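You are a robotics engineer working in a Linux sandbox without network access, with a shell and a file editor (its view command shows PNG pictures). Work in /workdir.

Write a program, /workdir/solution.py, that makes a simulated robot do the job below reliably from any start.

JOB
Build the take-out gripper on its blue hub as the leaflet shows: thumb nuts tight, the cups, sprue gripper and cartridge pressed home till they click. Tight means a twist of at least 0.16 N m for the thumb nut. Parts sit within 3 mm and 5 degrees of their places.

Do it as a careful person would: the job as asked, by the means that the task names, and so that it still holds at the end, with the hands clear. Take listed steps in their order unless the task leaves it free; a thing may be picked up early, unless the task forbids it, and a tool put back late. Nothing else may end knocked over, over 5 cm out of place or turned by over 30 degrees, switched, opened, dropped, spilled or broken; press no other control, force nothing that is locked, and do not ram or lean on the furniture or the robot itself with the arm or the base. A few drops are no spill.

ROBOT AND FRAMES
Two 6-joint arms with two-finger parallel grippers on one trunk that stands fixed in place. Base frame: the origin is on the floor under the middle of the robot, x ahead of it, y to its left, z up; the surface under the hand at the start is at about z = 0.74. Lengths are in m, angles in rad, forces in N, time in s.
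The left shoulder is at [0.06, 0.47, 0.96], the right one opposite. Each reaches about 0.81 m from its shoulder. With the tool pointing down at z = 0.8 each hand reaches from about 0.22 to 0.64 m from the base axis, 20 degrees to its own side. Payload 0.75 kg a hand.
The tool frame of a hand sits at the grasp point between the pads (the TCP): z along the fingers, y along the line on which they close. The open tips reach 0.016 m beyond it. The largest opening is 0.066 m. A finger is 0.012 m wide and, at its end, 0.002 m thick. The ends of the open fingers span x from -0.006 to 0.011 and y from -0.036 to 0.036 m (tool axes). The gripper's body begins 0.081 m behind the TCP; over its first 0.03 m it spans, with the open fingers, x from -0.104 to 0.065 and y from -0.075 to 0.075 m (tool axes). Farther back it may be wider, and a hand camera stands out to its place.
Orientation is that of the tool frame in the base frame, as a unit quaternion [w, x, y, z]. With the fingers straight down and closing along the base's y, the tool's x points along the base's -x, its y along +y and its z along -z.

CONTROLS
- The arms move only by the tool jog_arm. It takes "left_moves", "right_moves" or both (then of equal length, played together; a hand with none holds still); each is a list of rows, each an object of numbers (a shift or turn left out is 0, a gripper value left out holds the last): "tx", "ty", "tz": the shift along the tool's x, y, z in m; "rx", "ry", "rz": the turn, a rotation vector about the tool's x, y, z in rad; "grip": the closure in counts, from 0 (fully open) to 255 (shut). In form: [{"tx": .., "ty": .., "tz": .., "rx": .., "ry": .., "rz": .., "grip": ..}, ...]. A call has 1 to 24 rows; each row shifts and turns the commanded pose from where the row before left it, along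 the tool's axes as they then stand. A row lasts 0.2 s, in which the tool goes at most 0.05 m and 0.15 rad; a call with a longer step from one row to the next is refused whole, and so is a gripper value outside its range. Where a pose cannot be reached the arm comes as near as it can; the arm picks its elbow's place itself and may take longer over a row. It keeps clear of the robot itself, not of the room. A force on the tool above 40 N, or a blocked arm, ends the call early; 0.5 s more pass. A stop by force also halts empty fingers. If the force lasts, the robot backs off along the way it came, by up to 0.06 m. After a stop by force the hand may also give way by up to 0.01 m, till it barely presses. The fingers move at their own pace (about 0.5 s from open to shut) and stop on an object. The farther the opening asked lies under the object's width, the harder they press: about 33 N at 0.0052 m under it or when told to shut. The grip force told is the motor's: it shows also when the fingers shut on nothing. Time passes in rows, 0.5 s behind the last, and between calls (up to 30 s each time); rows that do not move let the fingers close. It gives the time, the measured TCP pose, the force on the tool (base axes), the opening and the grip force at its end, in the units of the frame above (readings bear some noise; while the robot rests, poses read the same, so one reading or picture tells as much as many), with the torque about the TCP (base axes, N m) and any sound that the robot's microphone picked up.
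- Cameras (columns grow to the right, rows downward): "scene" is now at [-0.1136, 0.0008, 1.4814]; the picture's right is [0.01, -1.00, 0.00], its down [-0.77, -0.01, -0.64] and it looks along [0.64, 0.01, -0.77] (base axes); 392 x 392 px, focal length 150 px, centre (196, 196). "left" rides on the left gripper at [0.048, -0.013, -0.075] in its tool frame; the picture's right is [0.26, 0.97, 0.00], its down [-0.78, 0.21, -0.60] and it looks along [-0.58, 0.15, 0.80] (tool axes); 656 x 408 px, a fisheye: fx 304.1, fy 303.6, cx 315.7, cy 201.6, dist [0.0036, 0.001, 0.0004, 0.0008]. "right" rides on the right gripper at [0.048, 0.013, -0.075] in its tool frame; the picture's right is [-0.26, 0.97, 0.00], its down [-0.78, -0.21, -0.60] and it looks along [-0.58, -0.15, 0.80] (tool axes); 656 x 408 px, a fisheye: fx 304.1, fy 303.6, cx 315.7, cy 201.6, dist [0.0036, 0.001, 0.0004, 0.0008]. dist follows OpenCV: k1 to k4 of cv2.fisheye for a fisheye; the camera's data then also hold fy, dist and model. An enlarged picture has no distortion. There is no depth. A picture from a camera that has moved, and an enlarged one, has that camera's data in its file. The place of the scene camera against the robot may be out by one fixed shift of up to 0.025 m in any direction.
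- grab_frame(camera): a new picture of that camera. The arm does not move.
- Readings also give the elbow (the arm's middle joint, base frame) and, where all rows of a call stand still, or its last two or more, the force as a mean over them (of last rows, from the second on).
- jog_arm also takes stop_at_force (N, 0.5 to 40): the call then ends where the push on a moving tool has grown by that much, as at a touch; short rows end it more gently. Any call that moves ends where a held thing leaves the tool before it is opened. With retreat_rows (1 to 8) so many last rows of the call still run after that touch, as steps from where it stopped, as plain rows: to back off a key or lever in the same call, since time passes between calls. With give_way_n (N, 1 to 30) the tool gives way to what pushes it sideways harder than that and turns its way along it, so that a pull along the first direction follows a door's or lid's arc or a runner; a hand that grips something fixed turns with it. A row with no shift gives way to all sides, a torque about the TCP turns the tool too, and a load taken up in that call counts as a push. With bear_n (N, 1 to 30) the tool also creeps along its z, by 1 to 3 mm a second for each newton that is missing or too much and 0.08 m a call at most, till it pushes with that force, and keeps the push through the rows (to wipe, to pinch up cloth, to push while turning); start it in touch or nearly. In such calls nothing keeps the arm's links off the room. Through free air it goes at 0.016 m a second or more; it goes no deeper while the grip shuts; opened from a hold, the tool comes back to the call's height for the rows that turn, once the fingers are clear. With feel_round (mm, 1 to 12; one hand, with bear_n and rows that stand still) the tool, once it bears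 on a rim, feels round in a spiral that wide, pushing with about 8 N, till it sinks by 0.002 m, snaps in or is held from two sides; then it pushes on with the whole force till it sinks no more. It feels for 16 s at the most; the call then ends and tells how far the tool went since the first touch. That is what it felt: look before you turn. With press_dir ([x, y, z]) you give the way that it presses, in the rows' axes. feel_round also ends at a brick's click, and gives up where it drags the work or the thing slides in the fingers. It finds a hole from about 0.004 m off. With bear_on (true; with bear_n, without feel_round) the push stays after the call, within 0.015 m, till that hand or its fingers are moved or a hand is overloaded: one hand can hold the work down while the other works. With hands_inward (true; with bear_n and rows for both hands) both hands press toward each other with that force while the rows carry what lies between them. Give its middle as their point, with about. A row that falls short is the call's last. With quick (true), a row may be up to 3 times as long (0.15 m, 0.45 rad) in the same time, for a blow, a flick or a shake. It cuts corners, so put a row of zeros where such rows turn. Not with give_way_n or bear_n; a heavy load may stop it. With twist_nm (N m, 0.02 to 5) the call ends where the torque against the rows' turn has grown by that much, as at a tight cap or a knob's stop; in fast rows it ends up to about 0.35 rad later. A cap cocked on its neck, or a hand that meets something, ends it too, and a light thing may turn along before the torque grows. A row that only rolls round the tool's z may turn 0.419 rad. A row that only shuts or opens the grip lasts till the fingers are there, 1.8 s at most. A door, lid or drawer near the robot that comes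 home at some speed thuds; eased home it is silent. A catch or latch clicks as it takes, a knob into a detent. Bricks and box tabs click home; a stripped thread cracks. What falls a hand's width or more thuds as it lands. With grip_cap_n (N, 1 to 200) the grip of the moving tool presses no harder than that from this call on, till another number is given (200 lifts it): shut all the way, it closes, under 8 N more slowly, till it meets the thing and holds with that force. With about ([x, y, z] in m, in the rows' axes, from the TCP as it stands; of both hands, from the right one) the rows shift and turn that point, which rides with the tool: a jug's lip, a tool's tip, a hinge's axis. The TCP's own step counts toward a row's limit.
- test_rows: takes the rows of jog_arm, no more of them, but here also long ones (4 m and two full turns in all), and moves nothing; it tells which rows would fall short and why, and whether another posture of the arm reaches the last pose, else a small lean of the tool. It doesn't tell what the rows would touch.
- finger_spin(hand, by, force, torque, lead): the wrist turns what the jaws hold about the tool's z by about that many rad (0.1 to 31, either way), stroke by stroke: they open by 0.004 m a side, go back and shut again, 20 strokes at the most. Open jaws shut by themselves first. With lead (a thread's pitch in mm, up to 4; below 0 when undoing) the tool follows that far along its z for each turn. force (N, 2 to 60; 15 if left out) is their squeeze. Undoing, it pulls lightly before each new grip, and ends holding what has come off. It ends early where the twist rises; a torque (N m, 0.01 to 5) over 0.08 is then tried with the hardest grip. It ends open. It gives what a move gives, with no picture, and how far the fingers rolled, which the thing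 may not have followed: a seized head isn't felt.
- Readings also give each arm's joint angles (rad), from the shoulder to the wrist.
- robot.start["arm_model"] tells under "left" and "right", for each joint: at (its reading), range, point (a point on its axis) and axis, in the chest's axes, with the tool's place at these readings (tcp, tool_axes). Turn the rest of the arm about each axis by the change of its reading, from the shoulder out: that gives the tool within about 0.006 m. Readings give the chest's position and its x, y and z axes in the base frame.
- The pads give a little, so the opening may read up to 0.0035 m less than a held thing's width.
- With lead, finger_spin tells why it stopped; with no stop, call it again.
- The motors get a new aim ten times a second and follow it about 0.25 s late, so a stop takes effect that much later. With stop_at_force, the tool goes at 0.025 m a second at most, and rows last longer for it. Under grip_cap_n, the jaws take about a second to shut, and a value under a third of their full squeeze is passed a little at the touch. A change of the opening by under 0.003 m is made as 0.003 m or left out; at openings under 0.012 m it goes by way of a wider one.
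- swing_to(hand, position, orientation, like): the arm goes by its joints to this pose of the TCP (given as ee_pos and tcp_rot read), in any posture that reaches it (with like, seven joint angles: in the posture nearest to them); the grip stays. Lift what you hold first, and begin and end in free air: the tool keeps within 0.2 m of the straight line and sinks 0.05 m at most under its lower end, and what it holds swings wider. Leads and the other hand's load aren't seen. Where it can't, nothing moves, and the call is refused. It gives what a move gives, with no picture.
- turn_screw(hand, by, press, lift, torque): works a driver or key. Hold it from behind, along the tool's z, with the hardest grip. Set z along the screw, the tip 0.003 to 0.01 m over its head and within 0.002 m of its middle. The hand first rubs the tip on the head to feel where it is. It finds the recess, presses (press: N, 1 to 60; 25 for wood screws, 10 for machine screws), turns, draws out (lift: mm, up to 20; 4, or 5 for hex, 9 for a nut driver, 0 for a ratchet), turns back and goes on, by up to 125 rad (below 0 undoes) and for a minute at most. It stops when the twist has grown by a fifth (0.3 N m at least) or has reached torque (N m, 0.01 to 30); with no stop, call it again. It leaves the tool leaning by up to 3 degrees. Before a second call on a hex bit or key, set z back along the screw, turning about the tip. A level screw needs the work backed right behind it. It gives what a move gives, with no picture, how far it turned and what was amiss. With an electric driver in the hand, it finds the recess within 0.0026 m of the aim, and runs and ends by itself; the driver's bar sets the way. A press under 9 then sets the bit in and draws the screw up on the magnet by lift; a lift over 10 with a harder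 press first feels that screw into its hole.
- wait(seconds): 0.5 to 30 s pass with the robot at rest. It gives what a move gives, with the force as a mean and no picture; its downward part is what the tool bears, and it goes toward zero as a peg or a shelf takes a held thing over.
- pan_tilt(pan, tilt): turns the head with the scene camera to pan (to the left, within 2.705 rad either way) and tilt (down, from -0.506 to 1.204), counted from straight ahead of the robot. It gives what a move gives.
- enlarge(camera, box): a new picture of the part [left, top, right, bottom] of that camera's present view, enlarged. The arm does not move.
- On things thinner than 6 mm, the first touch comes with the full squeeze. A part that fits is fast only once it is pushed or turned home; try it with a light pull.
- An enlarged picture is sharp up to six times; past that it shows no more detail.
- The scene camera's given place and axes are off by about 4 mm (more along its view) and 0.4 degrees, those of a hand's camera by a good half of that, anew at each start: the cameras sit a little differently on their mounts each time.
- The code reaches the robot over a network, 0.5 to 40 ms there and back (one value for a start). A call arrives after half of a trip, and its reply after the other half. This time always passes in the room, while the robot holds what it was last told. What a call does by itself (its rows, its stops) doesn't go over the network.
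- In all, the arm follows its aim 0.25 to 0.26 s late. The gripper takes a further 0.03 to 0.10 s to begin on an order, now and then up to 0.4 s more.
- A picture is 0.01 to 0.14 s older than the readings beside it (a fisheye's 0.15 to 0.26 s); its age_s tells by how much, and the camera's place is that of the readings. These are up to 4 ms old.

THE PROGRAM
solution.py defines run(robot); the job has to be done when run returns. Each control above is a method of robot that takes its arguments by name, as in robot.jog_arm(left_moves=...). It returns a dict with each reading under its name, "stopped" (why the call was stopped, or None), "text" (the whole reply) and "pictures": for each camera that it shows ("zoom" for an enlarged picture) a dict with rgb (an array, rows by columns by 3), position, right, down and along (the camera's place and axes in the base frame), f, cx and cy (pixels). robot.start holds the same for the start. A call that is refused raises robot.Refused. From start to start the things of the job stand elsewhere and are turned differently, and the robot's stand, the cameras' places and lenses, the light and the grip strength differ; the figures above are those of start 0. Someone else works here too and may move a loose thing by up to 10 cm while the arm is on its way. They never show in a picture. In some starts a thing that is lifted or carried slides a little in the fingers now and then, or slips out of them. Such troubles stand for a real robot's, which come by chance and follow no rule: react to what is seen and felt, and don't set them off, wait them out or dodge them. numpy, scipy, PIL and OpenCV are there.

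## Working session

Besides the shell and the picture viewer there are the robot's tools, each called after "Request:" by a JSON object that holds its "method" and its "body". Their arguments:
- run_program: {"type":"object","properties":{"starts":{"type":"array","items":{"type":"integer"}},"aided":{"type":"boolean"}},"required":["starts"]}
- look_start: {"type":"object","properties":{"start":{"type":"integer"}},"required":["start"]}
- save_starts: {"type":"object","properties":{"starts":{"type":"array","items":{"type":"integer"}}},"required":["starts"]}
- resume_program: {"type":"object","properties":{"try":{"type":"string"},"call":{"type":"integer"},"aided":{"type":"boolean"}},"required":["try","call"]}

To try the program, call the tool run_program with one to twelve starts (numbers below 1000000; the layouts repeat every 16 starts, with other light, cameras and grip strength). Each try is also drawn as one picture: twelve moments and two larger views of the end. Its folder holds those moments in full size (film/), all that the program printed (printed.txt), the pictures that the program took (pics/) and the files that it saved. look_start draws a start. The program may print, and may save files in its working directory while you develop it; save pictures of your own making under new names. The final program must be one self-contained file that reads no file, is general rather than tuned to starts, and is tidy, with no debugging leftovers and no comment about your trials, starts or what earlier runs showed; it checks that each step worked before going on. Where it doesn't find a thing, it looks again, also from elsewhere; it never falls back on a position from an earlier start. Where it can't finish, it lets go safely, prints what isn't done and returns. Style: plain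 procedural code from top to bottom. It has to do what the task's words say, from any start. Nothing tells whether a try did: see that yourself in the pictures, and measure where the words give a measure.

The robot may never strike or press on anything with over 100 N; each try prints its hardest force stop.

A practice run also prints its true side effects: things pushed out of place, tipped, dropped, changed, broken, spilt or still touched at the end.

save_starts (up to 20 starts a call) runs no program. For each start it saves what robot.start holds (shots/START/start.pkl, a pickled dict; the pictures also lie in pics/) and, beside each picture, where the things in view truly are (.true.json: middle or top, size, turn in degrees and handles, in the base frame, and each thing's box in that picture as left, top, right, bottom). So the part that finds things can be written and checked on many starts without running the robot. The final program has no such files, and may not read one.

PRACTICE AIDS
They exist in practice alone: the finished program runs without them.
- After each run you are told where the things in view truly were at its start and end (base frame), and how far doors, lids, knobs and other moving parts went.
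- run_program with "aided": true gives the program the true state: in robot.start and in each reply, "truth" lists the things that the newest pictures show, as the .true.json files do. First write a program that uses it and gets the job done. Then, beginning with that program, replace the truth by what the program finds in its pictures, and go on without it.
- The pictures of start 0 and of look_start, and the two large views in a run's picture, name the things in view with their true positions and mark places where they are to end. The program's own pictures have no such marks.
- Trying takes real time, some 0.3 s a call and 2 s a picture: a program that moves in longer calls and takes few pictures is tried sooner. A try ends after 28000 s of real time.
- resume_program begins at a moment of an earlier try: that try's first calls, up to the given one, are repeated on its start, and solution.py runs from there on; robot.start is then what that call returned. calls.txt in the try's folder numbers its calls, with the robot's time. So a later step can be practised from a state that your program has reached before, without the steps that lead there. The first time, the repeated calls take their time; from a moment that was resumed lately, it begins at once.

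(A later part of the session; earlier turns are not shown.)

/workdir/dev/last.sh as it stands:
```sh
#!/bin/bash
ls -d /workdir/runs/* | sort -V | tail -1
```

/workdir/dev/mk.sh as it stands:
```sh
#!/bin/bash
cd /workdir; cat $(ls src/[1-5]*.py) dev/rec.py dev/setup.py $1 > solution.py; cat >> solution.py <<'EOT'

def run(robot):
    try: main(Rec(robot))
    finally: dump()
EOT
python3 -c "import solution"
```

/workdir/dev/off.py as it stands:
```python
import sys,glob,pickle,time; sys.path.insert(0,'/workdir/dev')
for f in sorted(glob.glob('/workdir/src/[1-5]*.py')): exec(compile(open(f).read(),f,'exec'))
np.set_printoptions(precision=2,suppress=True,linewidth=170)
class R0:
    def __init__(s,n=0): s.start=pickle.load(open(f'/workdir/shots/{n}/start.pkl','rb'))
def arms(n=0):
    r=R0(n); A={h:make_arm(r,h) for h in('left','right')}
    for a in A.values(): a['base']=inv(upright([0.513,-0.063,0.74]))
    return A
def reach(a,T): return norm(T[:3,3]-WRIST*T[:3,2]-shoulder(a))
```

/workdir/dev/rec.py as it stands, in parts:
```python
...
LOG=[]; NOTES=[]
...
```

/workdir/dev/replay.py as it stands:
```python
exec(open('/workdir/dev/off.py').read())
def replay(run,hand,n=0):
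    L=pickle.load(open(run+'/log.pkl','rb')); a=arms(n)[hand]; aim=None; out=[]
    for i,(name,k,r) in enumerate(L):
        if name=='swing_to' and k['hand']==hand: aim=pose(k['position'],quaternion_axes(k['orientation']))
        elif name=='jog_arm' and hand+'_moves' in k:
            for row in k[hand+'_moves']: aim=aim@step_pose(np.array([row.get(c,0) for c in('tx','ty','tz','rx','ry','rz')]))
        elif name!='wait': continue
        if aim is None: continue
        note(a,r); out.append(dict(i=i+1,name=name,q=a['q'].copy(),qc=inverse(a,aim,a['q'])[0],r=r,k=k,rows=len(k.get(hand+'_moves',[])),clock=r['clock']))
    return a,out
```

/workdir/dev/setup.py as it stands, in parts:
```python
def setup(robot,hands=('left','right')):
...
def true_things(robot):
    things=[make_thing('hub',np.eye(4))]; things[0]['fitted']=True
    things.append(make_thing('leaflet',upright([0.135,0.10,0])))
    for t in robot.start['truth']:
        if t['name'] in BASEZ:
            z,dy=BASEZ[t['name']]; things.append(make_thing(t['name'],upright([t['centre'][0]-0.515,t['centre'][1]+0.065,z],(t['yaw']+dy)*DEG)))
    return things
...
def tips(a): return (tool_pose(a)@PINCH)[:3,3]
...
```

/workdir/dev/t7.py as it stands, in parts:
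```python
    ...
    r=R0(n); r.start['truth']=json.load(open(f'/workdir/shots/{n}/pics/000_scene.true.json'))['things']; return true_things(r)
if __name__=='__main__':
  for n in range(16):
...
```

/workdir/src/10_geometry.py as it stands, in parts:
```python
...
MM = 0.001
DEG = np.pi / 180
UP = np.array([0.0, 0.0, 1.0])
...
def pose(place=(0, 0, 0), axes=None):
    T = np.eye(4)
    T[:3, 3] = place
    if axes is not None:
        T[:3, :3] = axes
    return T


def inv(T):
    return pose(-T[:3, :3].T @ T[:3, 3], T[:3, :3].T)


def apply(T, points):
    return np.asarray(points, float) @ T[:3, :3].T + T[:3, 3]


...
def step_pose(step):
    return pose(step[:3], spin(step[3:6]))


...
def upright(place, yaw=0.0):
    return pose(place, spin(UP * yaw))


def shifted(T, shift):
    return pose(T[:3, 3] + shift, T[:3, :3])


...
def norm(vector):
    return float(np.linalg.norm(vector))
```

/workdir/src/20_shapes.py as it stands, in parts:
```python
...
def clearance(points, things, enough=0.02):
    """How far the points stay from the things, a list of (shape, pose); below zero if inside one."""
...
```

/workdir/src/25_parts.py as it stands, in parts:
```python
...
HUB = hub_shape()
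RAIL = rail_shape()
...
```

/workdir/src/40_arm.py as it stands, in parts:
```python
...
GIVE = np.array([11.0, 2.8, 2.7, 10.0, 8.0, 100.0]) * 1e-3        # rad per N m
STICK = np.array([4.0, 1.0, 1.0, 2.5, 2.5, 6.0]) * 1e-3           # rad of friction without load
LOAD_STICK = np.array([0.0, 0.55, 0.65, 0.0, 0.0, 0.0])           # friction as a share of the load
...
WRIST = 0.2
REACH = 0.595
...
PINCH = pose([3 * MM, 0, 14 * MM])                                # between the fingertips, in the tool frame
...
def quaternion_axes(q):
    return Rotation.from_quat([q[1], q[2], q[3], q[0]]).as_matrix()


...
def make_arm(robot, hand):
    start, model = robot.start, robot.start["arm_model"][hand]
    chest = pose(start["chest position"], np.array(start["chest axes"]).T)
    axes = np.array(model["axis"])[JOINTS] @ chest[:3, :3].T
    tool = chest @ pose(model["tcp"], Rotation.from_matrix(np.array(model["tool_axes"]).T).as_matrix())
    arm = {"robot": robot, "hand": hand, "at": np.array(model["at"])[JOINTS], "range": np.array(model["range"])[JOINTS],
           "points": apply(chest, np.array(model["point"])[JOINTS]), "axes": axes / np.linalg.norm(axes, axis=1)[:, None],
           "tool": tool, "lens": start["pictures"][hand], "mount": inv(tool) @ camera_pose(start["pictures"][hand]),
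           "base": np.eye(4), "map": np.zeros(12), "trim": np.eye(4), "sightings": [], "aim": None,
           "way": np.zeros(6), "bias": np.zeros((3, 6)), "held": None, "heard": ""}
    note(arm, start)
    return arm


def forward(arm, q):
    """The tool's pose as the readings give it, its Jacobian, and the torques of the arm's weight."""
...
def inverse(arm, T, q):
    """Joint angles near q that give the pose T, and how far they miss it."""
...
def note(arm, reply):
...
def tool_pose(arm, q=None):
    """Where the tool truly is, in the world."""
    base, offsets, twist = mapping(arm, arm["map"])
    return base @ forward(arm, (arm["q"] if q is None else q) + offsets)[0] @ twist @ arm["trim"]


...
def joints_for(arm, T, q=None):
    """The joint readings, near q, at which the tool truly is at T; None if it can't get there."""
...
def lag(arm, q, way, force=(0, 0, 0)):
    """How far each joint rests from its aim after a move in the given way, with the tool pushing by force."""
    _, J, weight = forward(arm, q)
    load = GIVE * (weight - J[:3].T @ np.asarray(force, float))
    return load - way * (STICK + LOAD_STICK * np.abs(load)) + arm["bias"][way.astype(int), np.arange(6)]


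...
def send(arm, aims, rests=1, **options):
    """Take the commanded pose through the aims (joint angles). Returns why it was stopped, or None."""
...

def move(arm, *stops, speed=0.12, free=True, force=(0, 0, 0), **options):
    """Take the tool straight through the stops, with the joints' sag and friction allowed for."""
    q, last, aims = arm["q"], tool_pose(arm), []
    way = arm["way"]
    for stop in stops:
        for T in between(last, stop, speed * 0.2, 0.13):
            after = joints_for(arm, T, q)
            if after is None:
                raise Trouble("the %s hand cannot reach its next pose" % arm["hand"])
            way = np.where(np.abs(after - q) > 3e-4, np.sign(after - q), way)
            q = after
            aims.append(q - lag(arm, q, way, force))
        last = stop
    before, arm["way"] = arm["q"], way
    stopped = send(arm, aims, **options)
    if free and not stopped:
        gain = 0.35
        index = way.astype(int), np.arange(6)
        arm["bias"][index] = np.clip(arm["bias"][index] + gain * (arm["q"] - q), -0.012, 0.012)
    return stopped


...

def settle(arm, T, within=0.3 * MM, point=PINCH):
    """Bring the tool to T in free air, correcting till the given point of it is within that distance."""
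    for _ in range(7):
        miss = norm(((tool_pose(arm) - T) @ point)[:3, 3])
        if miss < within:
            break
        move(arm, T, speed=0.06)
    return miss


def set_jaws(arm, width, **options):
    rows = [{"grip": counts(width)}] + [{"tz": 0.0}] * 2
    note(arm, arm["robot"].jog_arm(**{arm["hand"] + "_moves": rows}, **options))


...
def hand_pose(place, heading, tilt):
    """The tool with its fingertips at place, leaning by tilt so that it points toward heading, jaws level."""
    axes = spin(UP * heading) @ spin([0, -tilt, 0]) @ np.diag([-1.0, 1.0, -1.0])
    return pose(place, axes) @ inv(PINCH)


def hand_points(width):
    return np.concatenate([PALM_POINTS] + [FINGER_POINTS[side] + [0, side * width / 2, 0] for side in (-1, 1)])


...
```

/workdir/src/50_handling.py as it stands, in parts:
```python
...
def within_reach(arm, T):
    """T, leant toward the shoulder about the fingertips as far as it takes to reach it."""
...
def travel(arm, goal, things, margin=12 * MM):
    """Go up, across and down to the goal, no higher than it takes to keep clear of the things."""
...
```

View /workdir/pics/m.png

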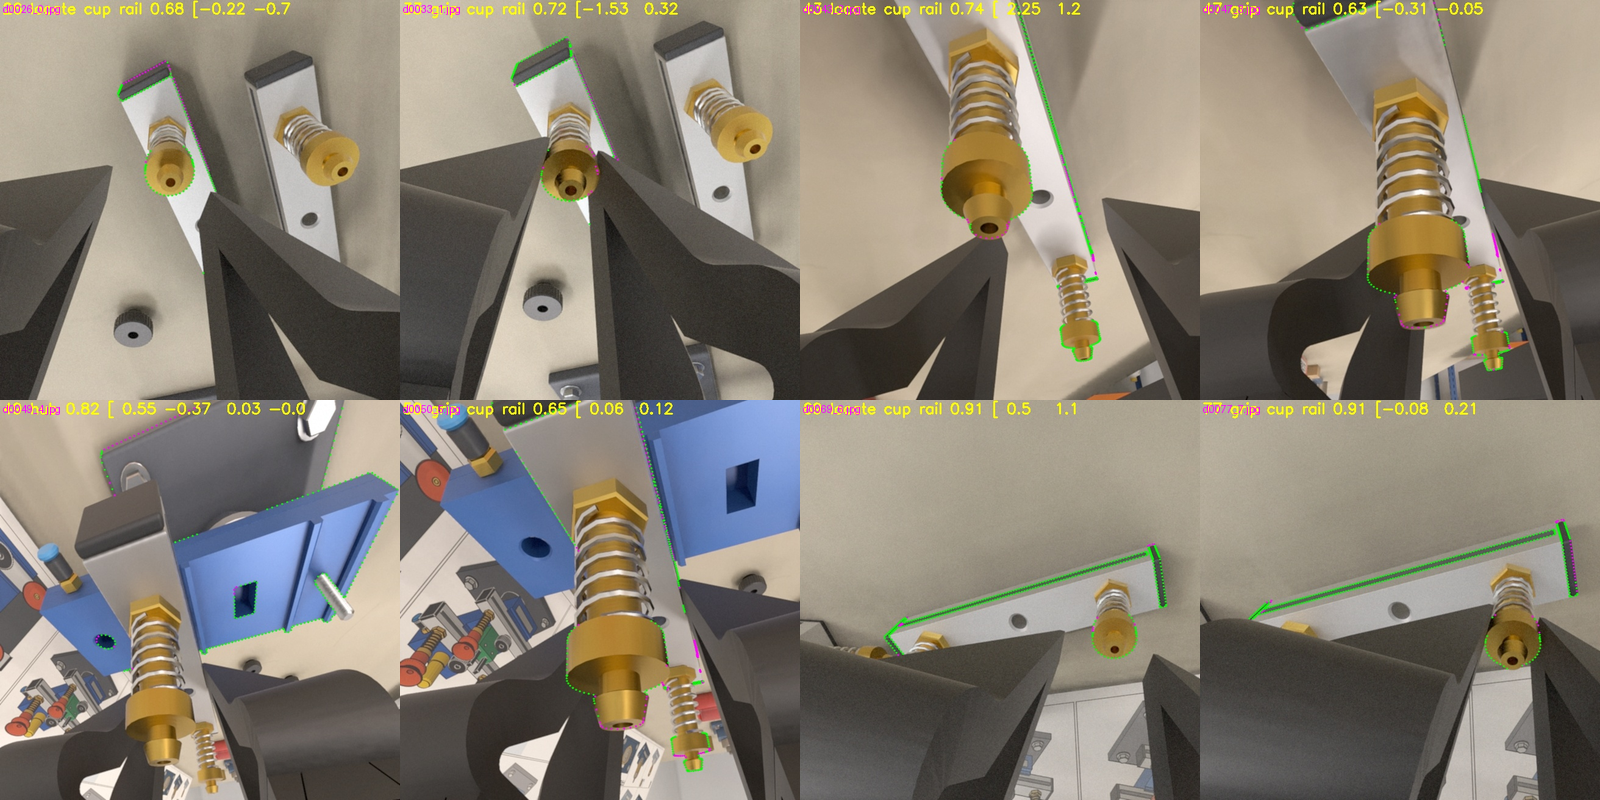

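View /workdir/runs/014_start0/film.png

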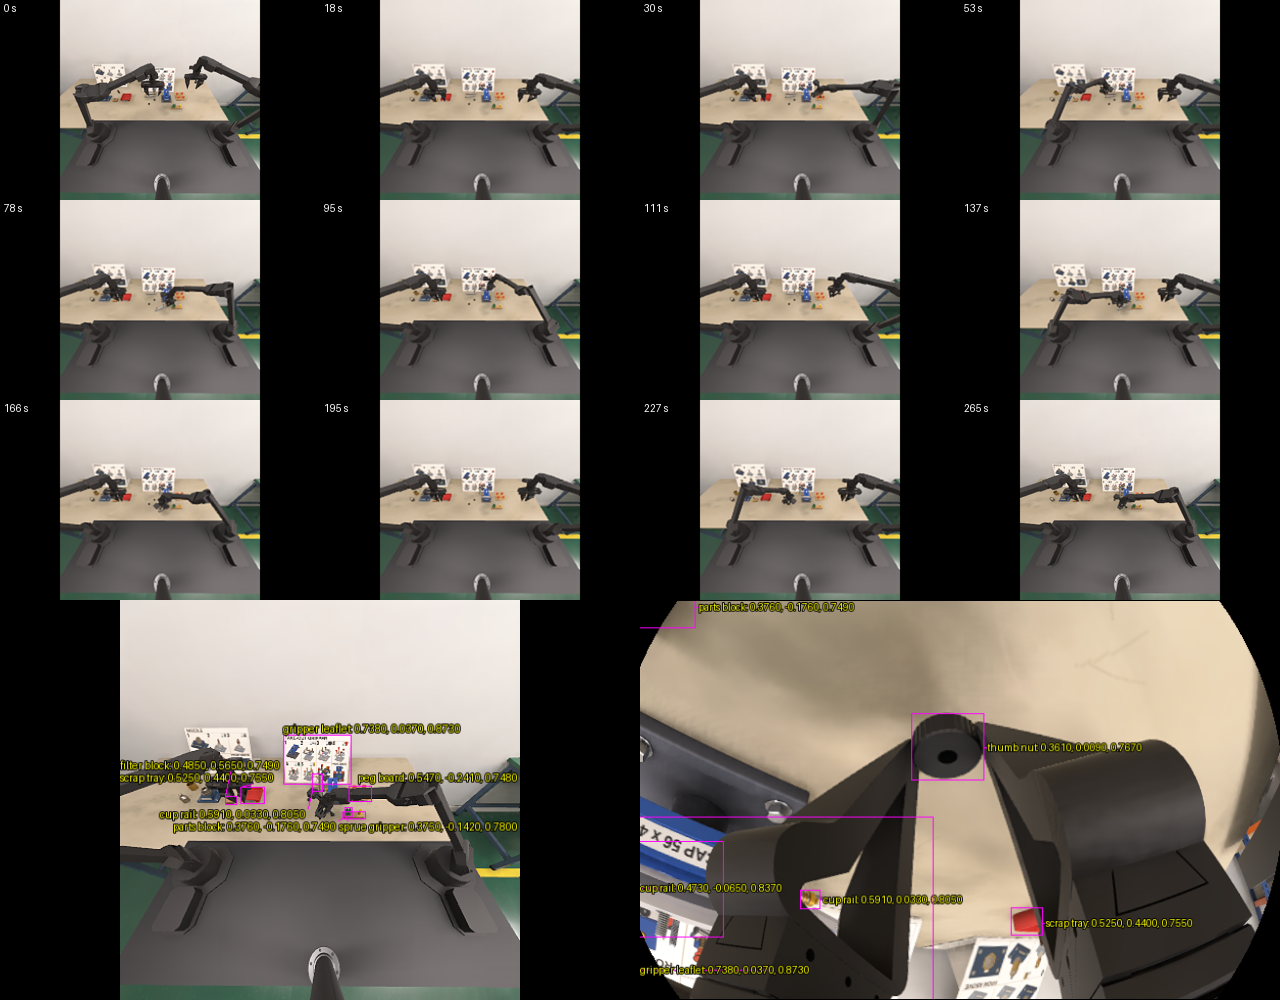

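```bash
cd /workdir; cat dev/replay.py; cat > dev/t8.py <<'E'
exec(open('/workdir/dev/off.py').read())
def replay(run,hand,n=0):
    L=pickle.load(open(run+'/log.pkl','rb')); a=arms(n)[hand]; aim=None; out=[]
    for i,(name,k,r) in enumerate(L):
        if name=='swing_to' and k['hand']==hand: aim=pose(k['position'],quaternion_axes(k['orientation']))
        moved=False
        if name=='jog_arm' and hand+'_moves' in k:
            for row in k[hand+'_moves']:
                s=[row.get(x,0) for x in('tx','ty','tz','rx','ry','rz')]; aim=aim@step_pose(np.array(s,float)); moved|=any(s)
        if hand+'_ee_pos' in r and aim is not None:
            q0=a['q'].copy(); note(a,r); qa=inverse(a,aim,a['q'])[0]
            out.append((i+1,name,moved,a['q'].copy(),qa,a['q']-q0,GIVE*forward(a,a['q'])[2],a['force'],r['stopped']))
            if r['stopped']: aim=forward(a,a['q'])[0]
    return out
if __name__=='__main__':
    np.set_printoptions(precision=1,suppress=True,linewidth=200)
    for i,name,moved,q,qa,dq,load,F,st in replay(sys.argv[1],sys.argv[2]):
        if int(sys.argv[3])<=i<=int(sys.argv[4]): print(i,name[:5],int(moved),'dq',dq*1000,'q-aim-load',(q-qa-load)*1000,'F',F)
E
python3 dev/t8.py runs/014_start0 right 48 62;python3 dev/t8.py runs/014_start0 right 100 115
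```

```text
exec(open('/workdir/dev/off.py').read())
def replay(run,hand,n=0):
    L=pickle.load(open(run+'/log.pkl','rb')); a=arms(n)[hand]; aim=None; out=[]
    for i,(name,k,r) in enumerate(L):
        if name=='swing_to' and k['hand']==hand: aim=pose(k['position'],quaternion_axes(k['orientation']))
        elif name=='jog_arm' and hand+'_moves' in k:
            for row in k[hand+'_moves']: aim=aim@step_pose(np.array([row.get(c,0) for c in('tx','ty','tz','rx','ry','rz')]))
        elif name!='wait': continue
        if aim is None: continue
        note(a,r); out.append(dict(i=i+1,name=name,q=a['q'].copy(),qc=inverse(a,aim,a['q'])[0],r=r,k=k,rows=len(k.get(hand+'_moves',[])),clock=r['clock']))
    return a,out
48 jog_a 1 dq [-295.7  111.4 -513.5 -122.2  250.8  430.9] q-aim-load [  0.3 -19.3  15.5   1.9 -12.7  -4. ] F [-2.4 -1.6 -0.2]
51 jog_a 1 dq [ 1.6  6.  -6.3 -3.8  4.2  5.6] q-aim-load [ -7.1 -15.4  13.    0.2  -0.2  -7.5] F [-7.6 -4.9 -1.3]
52 jog_a 1 dq [ 2.7 -0.9 -8.8 -1.3 -0.6 -0.5] q-aim-load [-5.1 17.6  3.8 -1.3  1.6  1.9] F [-1.3 -1.  -3.3]
53 jog_a 1 dq [ 0.1 -0.  -2.2  1.4  0.2 -1.8] q-aim-load [ 2.9 17.6 -7.1 -0.6  3.6  0.1] F [ 1.6  2.2 -2.7]
54 jog_a 1 dq [-0.2 -2.3  9.  -3.5 -1.7 12. ] q-aim-load [ 3.  15.3 -1.1 -3.7  3.8  3.1] F [-2.4 -1.  -3.1]
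55 jog_a 1 dq [ -0.3   4.2   0.2  -0.4 -10.4  -6.5] q-aim-load [  2.9 -14.6   8.6  -4.3  -5.4   4.9] F [-6.6 -4.2 -1.5]
56 jog_a 1 dq [ 0.4 -3.1 -5.1  0.9  2.6 -1.4] q-aim-load [ 3.5 15.6  3.8 -4.5 -6.6  4.8] F [ 5.6  3.8 -2.2]
57 jog_a 1 dq [-0.8  8.3  1.5  3.5  3.1 -2.3] q-aim-load [ 2.9 -8.8 -4.2 -1.9 -4.9  3.3] F [-3.3 -2.  -0.4]
58 jog_a 1 dq [ 0.  -0.3 -0.3 -0.4  4.6  0.5] q-aim-load [ 2.9 23.1 -5.5 -1.  -0.7  3.8] F [ 5.2  2.8 -2.2]
59 jog_a 1 dq [  0.3  -0.6   0.1   1.4 -11.3  -4. ] q-aim-load [  3.2  18.9 -20.6  -3.6   9.5   8.8] F [ 3.2  2.2 -2.1]
60 jog_a 1 dq [ -3.2 -13.4  38.7  25.1 -56.6 -25.6] q-aim-load [  0.1 -45.   -9.8  13.8  -5.2   4. ] F [ 0.3 -1.  15.4]
61 jog_a 1 dq [ -0.4   0.4   6.8  11.8 -22.8 -14.5] q-aim-load [ -8.8 -57.4 -15.1  22.1  -5.5   1.1] F [-1.  -2.8 18.9]
62 jog_a 0 dq [ -3.1  32.8  11.9 -19.1  -5.4  -3.2] q-aim-load [-11.9 -24.7  -3.1   2.9 -10.7  -2.2] F [ 1.1 -1.5  7.7]
100 jog_a 1 dq [-206.8   73.2 -456.9   -6.6  365.2  478.7] q-aim-load [  3.9 -43.4  -7.6  -5.3  -4.3  -6.5] F [ 0.2 -0.   0.4]
103 jog_a 1 dq [-0.  16.3 -4.6 10.7  2.3  7.4] q-aim-load [  5.  -35.8  -2.5  -5.3   0.1  -0.2] F [-1.9 -1.4 -2.3]
104 jog_a 1 dq [-0.4 -4.   5.5 -1.3 -5.4 -0.8] q-aim-load [ 5.2 -9.9 -6.1 -1.3 -2.1  7.3] F [ 6.3  7.3 -0.9]
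105 jog_a 1 dq [-0.2  7.2 -7.7 -1.5  4.9  0.6] q-aim-load [  5.2 -31.6  -7.   -2.4   4.    8.7] F [-6.1 -5.6 -1.4]
106 jog_a 1 dq [-0.3 -1.   3.7  3.8 -8.2 -0.2] q-aim-load [ 5.2 -3.9 -8.9 -3.5 -3.   9.5] F [ 2.6  3.4 -2.5]
107 jog_a 1 dq [ 0.4 -3.1 -0.7 -5.5  0.9 -0.3] q-aim-load [ 5.8 -5.  -9.6 -4.3 -2.9 10.2] F [ 5.5  4.9 -1.7]
108 jog_a 1 dq [-0.2 -1.6  0.8 -0.1 -1.3 -0.1] q-aim-load [ 5.9 -5.7 -9.2 -8.  -4.8 11. ] F [ 6.7  6.9 -1.4]
109 jog_a 1 dq [-0.7 -4.   4.8  4.7  6.9 -9.2] q-aim-load [ 5.3 -9.3 -4.5 -4.   1.2  2.7] F [ 2.   1.5 -2.7]
110 jog_a 1 dq [  0.1   0.1  -1.8   0.6 -11.3   5.7] q-aim-load [  5.2 -38.9  -1.5   0.2  -8.   -3.3] F [-1.6 -1.2  0.1]
111 jog_a 1 dq [ -0.4  10.2  14.4  -0.8 -13.7   0.8] q-aim-load [  4.7 -33.5 -10.3   0.5  -2.   -2.8] F [1.8 2.6 0.3]
112 jog_a 1 dq [ -0.8   7.8  37.3   0.6 -51.8  -0.5] q-aim-load [  3.7 -39.2 -10.6   1.   -2.6  -3.2] F [1.  0.2 0.4]
113 jog_a 1 dq [  2.5   5.8  24.8  -6.6 -31.9   3.1] q-aim-load [ -3.2 -43.5  -3.4  -6.   -6.9   0.1] F [0.4 1.8 4.6]
114 jog_a 0 dq [ 0.3  3.6  0.3 -0.8  7.1  0.2] q-aim-load [ -2.9 -39.9  -3.1  -6.8   0.4   0.2] F [-2.7 -3.2  1.3]
115 jog_a 1 dq [  0.4 -36.4 -19.2   0.3  50.9   0.7] q-aim-load [ -3.6 -22.   21.2  -1.9 -14.3  -1.5] F [-0.5 -0.9 -2.3]
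```

```bash
cd /workdir; cat > dev/t9.py <<'E'
exec(open('/workdir/dev/off.py').read())
a=arms(0)['right']; a['base']=inv(upright([0.515,-0.065,0.74]))
obs=[(HUB,np.eye(4)),(RAIL,pose([0.042,0,0.066])),(RAIL,pose([-0.042,0,0.066]))]
for x in (0.042,-0.042):
  print('x',x); hs=np.arange(-50,151,10); print('   ',' '.join('%5d'%h for h in hs))
  for tilt in range(0,46,3):
    row=[]
    for h in hs:
        T=hand_pose([x,0,0.098],h*DEG,tilt*DEG); q=joints_for(a,T)
        if reach(a,T)>REACH or q is None or q[4]<0.4: row.append('    .')
        else: row.append('%5.1f'%(1000*clearance(apply(T,hand_points(0.029)),obs)))
    print('%3d'%tilt,' '.join(row))
E
python3 dev/t9.py
```

```text
x 0.042
      -50   -40   -30   -20   -10     0    10    20    30    40    50    60    70    80    90   100   110   120   130   140   150
  0     .     .     .     .     .     .     .     .     .     .     .     .     .     .     .     .     .     .     .     .     .
  3     .     .     .     .     .     .     .     .     .     .     .     .     .     .     .     .     .     .     .     .     .
  6     .     .     .     .     .     .     .     .     .     .     .     .     .     .     .     .     .     .     .     .     .
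  9     .     .     .     .     .     .     .     .     .     .     .     .     .     .     .     .     .     .     .     .     .
 12     .     .     .     .     .     .     .     .     .     .     .     .     .     .     .     .     .     .     .     .     .
 15     .     .     .     .     .     .     .     .     .     .     .     .     .     .     .     .     .     .     .     .     .
 18     .     .     .     .     .     .   5.2   3.1   1.6   1.4   4.1   6.7   7.9     .     .     .     .     .     .     .     .
 21     .     .     .     .     .   6.9   5.2   3.0   1.3  -0.4   2.7   5.3   7.8   7.8     .     .     .     .     .     .     .
 24     .     .     .     .   5.3   7.0   5.3   3.3   0.7  -0.8   1.4   3.9   7.2   7.6     .     .     .     .     .     .     .
 27     .     .     .     .   5.8   7.3   5.8   2.9  -0.3  -1.2   0.1   2.5   5.5   7.4   7.4     .     .     .     .     .     .
 30     .     .     .     .   5.8   7.2   5.8   3.0  -0.3  -1.8  -1.1   0.7   3.7   7.3   7.2     .     .     .     .     .     .
 33     .     .     .   3.0   5.4   7.1   5.4   3.0  -0.3  -3.0  -2.2  -1.1   2.2   6.6   7.1     .     .     .     .     .     .
 36     .     .     .   3.0   5.9   7.0   5.9   3.0  -0.5  -2.3  -2.3  -1.6   1.2   5.1   7.0   5.1     .     .     .     .     .
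 39     .     .     .   3.4   5.7   6.9   5.7   3.4  -0.1  -2.6  -2.2  -2.2   0.6   4.4   6.9   4.4     .     .     .     .     .
 42     .     .     .   3.2   6.4   6.8   6.4   3.2     .     .     .  -1.4  -1.4   4.3   6.8   4.3     .     .     .     .     .
 45     .     .     .   1.8   3.4   6.7   3.4   1.8     .     .     .  -2.6  -2.6   4.3   6.7   4.3     .     .     .     .     .
x -0.042
      -50   -40   -30   -20   -10     0    10    20    30    40    50    60    70    80    90   100   110   120   130   140   150
  0   8.5   5.8   3.3   4.4   6.4   6.6   6.4   4.4   3.3   5.8   8.5   8.6   8.5   8.5   8.6   8.5   8.5   8.6   8.5   5.8   3.3
  3   8.4   7.2   4.2   4.3   6.1   6.5   6.1   4.3   4.2   7.2   8.4   8.5   8.4   8.4   8.5   8.4   8.4   8.5   8.4   7.2   4.2
  6   8.4   6.8   4.2   4.3   5.6   6.4   5.6   4.3   4.2   6.8   8.4   8.4   8.4   8.4   8.4   8.4   8.4   8.4   8.4   6.8   4.2
  9   8.3   5.5   3.3   4.4   5.3   6.5   5.3   4.4   3.3   5.5   8.3   8.3   8.3   8.3   8.3   8.3   8.3   8.3   8.3   5.5   3.3
 12   7.2   4.2   2.4   4.2   5.6   6.4   5.6   4.2   2.4   4.2   7.2   8.3   8.2   8.2   8.3   8.2   8.2   8.3   7.2   4.2     .
 15   5.6   3.0   1.9   3.5   5.4   7.0   5.4   3.5   1.9   3.0   5.6   8.1   8.1   8.1   8.1   8.1   8.1   8.1   5.6   3.0     .
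 18   4.1   1.4   1.6   3.1   5.2   7.1   5.2   3.1   1.6   1.4   4.1   6.7   7.9   7.9   7.9   7.9   7.9   6.7   4.1   1.4     .
 21   2.7  -0.4   1.3   3.0   5.2   6.9   5.2   3.0   1.3  -0.4   2.7   5.3   7.8   7.8   7.7   7.8   7.8   5.3   2.7     .     .
 24     .  -0.8   0.7   3.3   5.3   7.0   5.3   3.3   0.7  -0.8   1.4   3.9   7.2   7.6   7.5   7.6   7.2   3.9   1.4     .     .
 27     .  -1.2  -0.3   2.9   5.8   7.3   5.8   2.9  -0.3  -1.2   0.1   2.5   5.5   7.4   7.4   7.4   5.5   2.5   0.1     .     .
 30     .  -1.8  -0.3   3.0   5.8   7.2   5.8   3.0  -0.3  -1.8  -1.1   0.7   3.7   7.3   7.2   7.3   3.7   0.7  -1.1     .     .
 33     .  -3.0  -0.3   3.0   5.4   7.1   5.4   3.0  -0.3  -3.0  -2.2  -1.1   2.2   6.6   7.1   6.6   2.2  -1.1  -2.2     .     .
 36     .  -2.3  -0.5   3.0   5.9   7.0   5.9   3.0  -0.5     .     .  -1.6   1.2   5.1   7.0   5.1   1.2  -1.6  -2.3     .     .
 39     .  -2.6  -0.1   3.4   5.7   6.9   5.7   3.4     .     .     .     .   0.6   4.4   6.9   4.4   0.6  -2.2  -2.2     .     .
 42     .  -2.7  -0.3   3.2   6.4   6.8   6.4   3.2     .     .     .     .  -1.4   4.3   6.8   4.3  -1.4  -1.4  -1.9     .     .
 45     .  -2.0  -0.6   3.1   6.3   6.7   6.3   3.1     .     .     .     .  -2.6   4.3   6.7   4.3  -2.6  -2.6  -3.4     .     .
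```

```bash
cd /workdir; python3 - <<'E'
s=open('src/40_arm.py').read()
a=s.index('def settle'); b=s.index('def set_jaws')
s=s[:a]+'''def nudge(arm, step, **options):
    """Turn some joints a little, and leave the others at rest in the middle of their friction."""
    arm["way"], q = np.sign(step), arm["q"] + step
    stopped = send(arm, [q - lag(arm, q, arm["way"])], **options)
    return stopped


def landing(arm, point, place):
    """The turns of the shoulder and the two wrist joints that bring a point of the tool to the place."""
    joints, now = [1, 3, 4], apply(tool_pose(arm), point)
    slopes = [(apply(tool_pose(arm, arm["q"] + 1e-4 * np.eye(6)[j]), point) - now) / 1e-4 for j in joints]
    step = np.zeros(6)
    step[joints] = np.linalg.solve(np.transpose(slopes), place - now)
    return step


def line_up(arm, T, point, above, within=0.4 * MM):
    """Hover over T so that lowering the shoulder alone brings the given point of the tool to its place there."""
    for _ in range(14):
        step = landing(arm, point, apply(T, point))
        height = apply(tool_pose(arm), point)[2] - apply(T, point)[2]
        if np.abs(step[3:5]).max() > 0.03:
            move(arm, shifted(T, UP * above), speed=0.05)
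            continue
        step[1] *= 0 if above / 2 < height < 2 * above else 1 - above / max(height, 0.5 * MM)
        step[np.abs(step) * WRIST < within] = 0
        if not step.any():
            break
        nudge(arm, step)


def settle(arm, T, within=0.3 * MM, point=PINCH):
    """Bring the tool to T in free air, correcting till the given point of it is within that distance."""
    for _ in range(7):
        miss = norm(((tool_pose(arm) - T) @ point)[:3, 3])
        if miss < within:
            break
        move(arm, T, speed=0.06)
    return miss


'''+s[b:]
s=s.replace('''    return load - way * (STICK + LOAD_STICK * np.abs(load)) + arm["bias"][way.astype(int), np.arange(6)]''','''    bias = np.where(way == 0, arm["bias"].mean(0), arm["bias"][(way > 0).astype(int), np.arange(6)])
    return load - way * (STICK + LOAD_STICK * np.abs(load)) + bias''')
s=s.replace('"bias": np.zeros((3, 6))','"bias": np.zeros((2, 6))')
s=s.replace('''    before, arm["way"] = arm["q"], way
    stopped = send(arm, aims, **options)
    if free and not stopped:
        gain = 0.35
        index = way.astype(int), np.arange(6)
        arm["bias"][index] = np.clip(arm["bias"][index] + gain * (arm["q"] - q), -0.012, 0.012)
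    return stopped
''','''    arm["way"] = way
    stopped = send(arm, aims, **options)
    if free and not stopped:
        adapt(arm, q)
    return stopped
''')
s=s.replace('''def move(arm''','''def adapt(arm, q):
    """After a free move toward q: allow next time for a part of what the joints fell short or overshot."""
    index = (arm["way"] > 0).astype(int), np.arange(6)
    arm["bias"][index] = np.clip(arm["bias"][index] + 0.3 * (arm["q"] - q) * np.abs(arm["way"]), -0.012, 0.012)


def move(arm''')
s=s.replace('''    stopped = send(arm, [q - lag(arm, q, arm["way"])], **options)
    return stopped
''','''    stopped = send(arm, [q - lag(arm, q, arm["way"])], **options)
    if free and not stopped:
        adapt(arm, q)
    return stopped
''').replace('def nudge(arm, step, **options)','def nudge(arm, step, free=True, **options)')
s=s.replace('''    way = arm["way"]
    for stop in stops:''','''    way = np.zeros(6)
    for stop in stops:''')
s=s.replace('way = np.where(np.abs(after - q) > 3e-4, np.sign(after - q), way)','way = np.where(np.abs(after - q) > 5e-4, np.sign(after - q), way)')
open('src/40_arm.py','w').write(s)
E
cat > dev/e7.py <<'E'
def main(robot):
    A=setup(robot,('right',)); a=A['right']; things=true_things(robot); P=PINCH[:3,3]
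    for place,h,t in (([0.042,0,0.125],90,27),([-0.042,0,0.125],90,0),([0.042,0.044,0.14],40,33),([0.09,0,0.11],40,27)):
        T=hand_pose(place,h*DEG,t*DEG)
        for k in range(5):
            travel(a,shifted(T,UP*0.010),things); n=len(LOG); e0=tips(a)-place
            line_up(a,T,P,0.005); n=len(LOG)-n; e1=tips(a)-place
            step=landing(a,P,np.array(place)-UP*0.0); step[[3,4]]=0; step[1]+=0.008; q0=a['q'].copy()
            nudge(a,step); e2=tips(a)-place; st=landing(a,P,np.array(place))
            print(n,e0*1000,e1*1000,e2*1000,'miss',st[3:5]*200,'dq',(a['q']-q0-step)*1000)
            move(a,within_reach(a,shifted(T,[-0.02,-0.02,0.03])))
        print(a['bias']*1000)
E
dev/mk.sh dev/e7.py
```

```text
(no output)
```

Request:
{"method": "run_program", "body": {"starts": [0], "aided": true}}

```text
start 0: the program ran to its end; ended at 167 s after 138 calls; force stops 0; side effects: none; picture: runs/015_start0/film.png
truly, at the start (base frame, m): cup rail middle [0.547, 0.144, 0.771], turned -85.0 degrees; cup rail middle [0.592, 0.13, 0.771], turned -87.0 degrees; thumb nut middle [0.424, 0.143, 0.747], turned -73.0 degrees; suction cup middle [0.513, -0.211, 0.763], turned -86.0 degrees; suction cup middle [0.518, -0.275, 0.763], turned -86.0 degrees; thumb nut middle [0.487, 0.082, 0.747], turned -64.0 degrees; suction cup middle [0.577, -0.207, 0.763], turned -86.0 degrees; suction cup middle [0.581, -0.271, 0.763], turned -86.0 degrees; sprue gripper middle [0.375, -0.142, 0.78], turned -89.0 degrees; vacuum cartridge middle [0.376, -0.21, 0.771], turned -89.0 degrees; parts block middle [0.376, -0.176, 0.749], turned -89.0 degrees; peg board middle [0.547, -0.241, 0.748], turned -86.0 degrees
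truly, at the end (base frame, m): cup rail middle [0.547, 0.144, 0.771], turned -85.0 degrees; cup rail middle [0.592, 0.13, 0.771], turned -87.0 degrees; thumb nut middle [0.424, 0.143, 0.747], turned -73.0 degrees; thumb nut middle [0.487, 0.082, 0.747], turned -64.0 degrees; suction cup middle [0.577, -0.207, 0.763], turned -86.0 degrees; sprue gripper middle [0.375, -0.142, 0.78], turned -89.0 degrees; vacuum cartridge middle [0.376, -0.21, 0.771], turned -89.0 degrees; gripper leaflet middle [0.738, 0.037, 0.873], turned -92.0 degrees; peg board middle [0.547, -0.241, 0.748], turned -86.0 degrees; parts block middle [0.376, -0.176, 0.749], turned -89.0 degrees; scrap tray middle [0.525, 0.44, 0.755], turned -90.0 degrees; filter block middle [0.485, 0.565, 0.749], turned -90.0 degrees
 -1.54 -2.33  1.78 -0.68  0.45]
3 [ 0.57 -1.57  7.74] [0.59 0.57 8.21] [-1.26 -1.04 -7.57] miss [ 0.26 -0.39] dq [ 0.24  5.15 -3.25 -3.08  2.71  0.68]
8 [-1.12 -1.14  6.81] [0.59 0.32 5.33] [-0.6  -0.92 -4.02] miss [ 0.54 -0.38] dq [ -0.43  -9.01  14.62   0.77 -10.21  -2.53]
4 [-0.36 -0.45  5.31] [1.07 0.29 5.5 ] [-0.84 -0.64 -7.18] miss [0.08 0.12] dq [-0.09  0.75  5.37  2.04 -3.31 -1.47]
[[ 0.64  3.49  1.92  0.76 -2.67 -1.92]
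 [-1.53 -3.3   1.21 -0.73 -4.77 -1.47]]
2 [-1.67  0.57 11.29] [0.23 0.84 4.56] [-1.29 -0.53 -5.15] miss [-0.51 -0.35] dq [-0.22 -1.    3.71  1.17 -0.95  0.07]
3 [ 1.75 -2.37 19.49] [0.22 0.1  3.5 ] [-1.51 -1.7  -6.21] miss [ 0.12 -1.08] dq [-0.14  1.85  1.93  0.17  2.49  0.01]
9 [ 2.31  0.32 18.18] [1.13 0.65 9.97] [-0.95 -1.05 -5.24] miss [ 0.07 -0.46] dq [  0.35   6.52 -10.39   0.34   8.86   0.25]
2 [-1.    0.32 15.38] [0.91 0.49 9.33] [-1.39 -1.98 -4.64] miss [ 0.37 -1.47] dq [-0.25 -2.96  5.92  0.24  0.4   0.14]
1 [-0.95 -1.07 19.38] [0.87 0.71 8.25] [-0.74 -0.91 -6.69] miss [0.1  0.03] dq [ -0.08  -4.27  15.2    0.24 -13.15   0.36]
[[-0.77 -9.66  1.92 -2.1  -7.1  -4.53]
 [-1.74 -6.79  6.86  0.54  2.52  0.26]]
2 [-1.41 -0.9   5.92] [0.67 0.25 7.12] [ 0.33 -0.23 -7.94] miss [0.58 1.36] dq [-0.28  5.23 -0.44  0.09 -7.03  0.41]
2 [-0.78 -1.6   6.02] [0.42 0.79 7.75] [-0.51  0.43 -5.6 ] miss [-0.83  0.78] dq [-0.34  0.97  0.09  3.73 -4.12  0.2 ]
5 [-1.11 -1.67  5.5 ] [0.38 0.69 6.92] [-0.78 -0.05 -6.37] miss [-0.63  0.28] dq [-0.37  2.03 -0.66  3.23 -0.81  0.06]
1 [-0.7  -3.04  3.27] [0.37 0.53 5.12] [-0.2  -0.23 -4.6 ] miss [0.05 0.34] dq [-0.63 -0.99  0.35  1.62 -1.84 -1.04]
1 [ 0.84 -0.62  8.49] [0.71 0.32 8.59] [-0.57 -0.81 -7.09] miss [ 0.26 -0.03] dq [-0.09  2.71 -0.2   0.7  -0.88 -0.75]
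[[-0.23 -1.04  1.92  2.46 -5.47 -4.62]
 [-1.74 -0.57  5.89  1.94  0.43 -2.03]]
7 [-1.07 -3.04  4.98] [0.84 0.36 8.1 ] [-0.   -0.23 -1.86] miss [0.2 0.2] dq [-0.27 -7.96  6.31  1.39 -8.81 -0.77]
5 [-2.33 -1.59  4.95] [1.37 0.96 9.01] [ 0.88  0.52 -1.41] miss [0.11 1.42] dq [-0.24 -5.18  0.67  0.65 -6.21  0.23]
2 [-0.96 -0.86  3.95] [0.28 0.59 5.75] [-0.99 -0.54 -5.28] miss [-0.18 -0.24] dq [ -0.44  -7.54  15.84   1.11 -14.88  -0.96]
3 [-2.52 -1.57  3.99] [1.1  0.56 8.07] [-0.07 -0.04 -3.89] miss [-0.03  0.66] dq [-0.33 -1.65 -0.19  2.53 -3.36 -0.84]
1 [-1.67 -1.24  5.26] [1.12 0.7  9.42] [-1.56 -1.02 -9.04] miss [-0.12 -0.28] dq [ 0.06  8.33 -6.83  0.85  6.83 -0.04]
[[-0.83  4.37  1.92 -0.52  5.28 -4.52]
 [-1.38  0.67 -2.68  1.66 -5.54 -2.03]]
```

```bash
cd /workdir; d=$(dev/last.sh); tail -32 $d/printed.txt
```

```text
right 0.96 [-0.88  0.76  0.08  0.15  0.21  0.01] [-0.19  0.02 -0.12 -0.01  0.04  0.01]
right 0.95 [ 1.73  0.87  0.    0.25 -0.14 -0.08] [ 0.53  0.32  0.3   0.04 -0.13 -0.  ]
right 0.94 [ 0.18  0.25  0.16 -0.09 -0.11 -0.  ] [ 0.12  0.16  0.12 -0.06 -0.07  0.  ]
[  5.62  -3.76   1.06  -4.76   0.04  -0.99  30.23  22.72 -21.92  -3.59   2.2   -0.34]
1 [-1.69 -2.98  3.4 ] [ 0.43 -0.14 -0.  ] [-0.76 -1.02 -4.3 ] miss [ 0.56 -0.52] dq [-0.59 -2.05  1.1   0.95  3.4  -0.09]
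2 [-1.67 -1.57  4.76] [0.92 0.33 6.63] [ 0.04 -0.06 -3.19] miss [0.01 0.5 ] dq [-0.27 -1.54 -2.33  1.78 -0.68  0.45]
3 [ 0.57 -1.57  7.74] [0.59 0.57 8.21] [-1.26 -1.04 -7.57] miss [ 0.26 -0.39] dq [ 0.24  5.15 -3.25 -3.08  2.71  0.68]
8 [-1.12 -1.14  6.81] [0.59 0.32 5.33] [-0.6  -0.92 -4.02] miss [ 0.54 -0.38] dq [ -0.43  -9.01  14.62   0.77 -10.21  -2.53]
4 [-0.36 -0.45  5.31] [1.07 0.29 5.5 ] [-0.84 -0.64 -7.18] miss [0.08 0.12] dq [-0.09  0.75  5.37  2.04 -3.31 -1.47]
[[ 0.64  3.49  1.92  0.76 -2.67 -1.92]
 [-1.53 -3.3   1.21 -0.73 -4.77 -1.47]]
2 [-1.67  0.57 11.29] [0.23 0.84 4.56] [-1.29 -0.53 -5.15] miss [-0.51 -0.35] dq [-0.22 -1.    3.71  1.17 -0.95  0.07]
3 [ 1.75 -2.37 19.49] [0.22 0.1  3.5 ] [-1.51 -1.7  -6.21] miss [ 0.12 -1.08] dq [-0.14  1.85  1.93  0.17  2.49  0.01]
9 [ 2.31  0.32 18.18] [1.13 0.65 9.97] [-0.95 -1.05 -5.24] miss [ 0.07 -0.46] dq [  0.35   6.52 -10.39   0.34   8.86   0.25]
2 [-1.    0.32 15.38] [0.91 0.49 9.33] [-1.39 -1.98 -4.64] miss [ 0.37 -1.47] dq [-0.25 -2.96  5.92  0.24  0.4   0.14]
1 [-0.95 -1.07 19.38] [0.87 0.71 8.25] [-0.74 -0.91 -6.69] miss [0.1  0.03] dq [ -0.08  -4.27  15.2    0.24 -13.15   0.36]
[[-0.77 -9.66  1.92 -2.1  -7.1  -4.53]
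 [-1.74 -6.79  6.86  0.54  2.52  0.26]]
2 [-1.41 -0.9   5.92] [0.67 0.25 7.12] [ 0.33 -0.23 -7.94] miss [0.58 1.36] dq [-0.28  5.23 -0.44  0.09 -7.03  0.41]
2 [-0.78 -1.6   6.02] [0.42 0.79 7.75] [-0.51  0.43 -5.6 ] miss [-0.83  0.78] dq [-0.34  0.97  0.09  3.73 -4.12  0.2 ]
5 [-1.11 -1.67  5.5 ] [0.38 0.69 6.92] [-0.78 -0.05 -6.37] miss [-0.63  0.28] dq [-0.37  2.03 -0.66  3.23 -0.81  0.06]
1 [-0.7  -3.04  3.27] [0.37 0.53 5.12] [-0.2  -0.23 -4.6 ] miss [0.05 0.34] dq [-0.63 -0.99  0.35  1.62 -1.84 -1.04]
1 [ 0.84 -0.62  8.49] [0.71 0.32 8.59] [-0.57 -0.81 -7.09] miss [ 0.26 -0.03] dq [-0.09  2.71 -0.2   0.7  -0.88 -0.75]
[[-0.23 -1.04  1.92  2.46 -5.47 -4.62]
 [-1.74 -0.57  5.89  1.94  0.43 -2.03]]
7 [-1.07 -3.04  4.98] [0.84 0.36 8.1 ] [-0.   -0.23 -1.86] miss [0.2 0.2] dq [-0.27 -7.96  6.31  1.39 -8.81 -0.77]
5 [-2.33 -1.59  4.95] [1.37 0.96 9.01] [ 0.88  0.52 -1.41] miss [0.11 1.42] dq [-0.24 -5.18  0.67  0.65 -6.21  0.23]
2 [-0.96 -0.86  3.95] [0.28 0.59 5.75] [-0.99 -0.54 -5.28] miss [-0.18 -0.24] dq [ -0.44  -7.54  15.84   1.11 -14.88  -0.96]
3 [-2.52 -1.57  3.99] [1.1  0.56 8.07] [-0.07 -0.04 -3.89] miss [-0.03  0.66] dq [-0.33 -1.65 -0.19  2.53 -3.36 -0.84]
1 [-1.67 -1.24  5.26] [1.12 0.7  9.42] [-1.56 -1.02 -9.04] miss [-0.12 -0.28] dq [ 0.06  8.33 -6.83  0.85  6.83 -0.04]
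[[-0.83  4.37  1.92 -0.52  5.28 -4.52]
 [-1.38  0.67 -2.68  1.66 -5.54 -2.03]]
```

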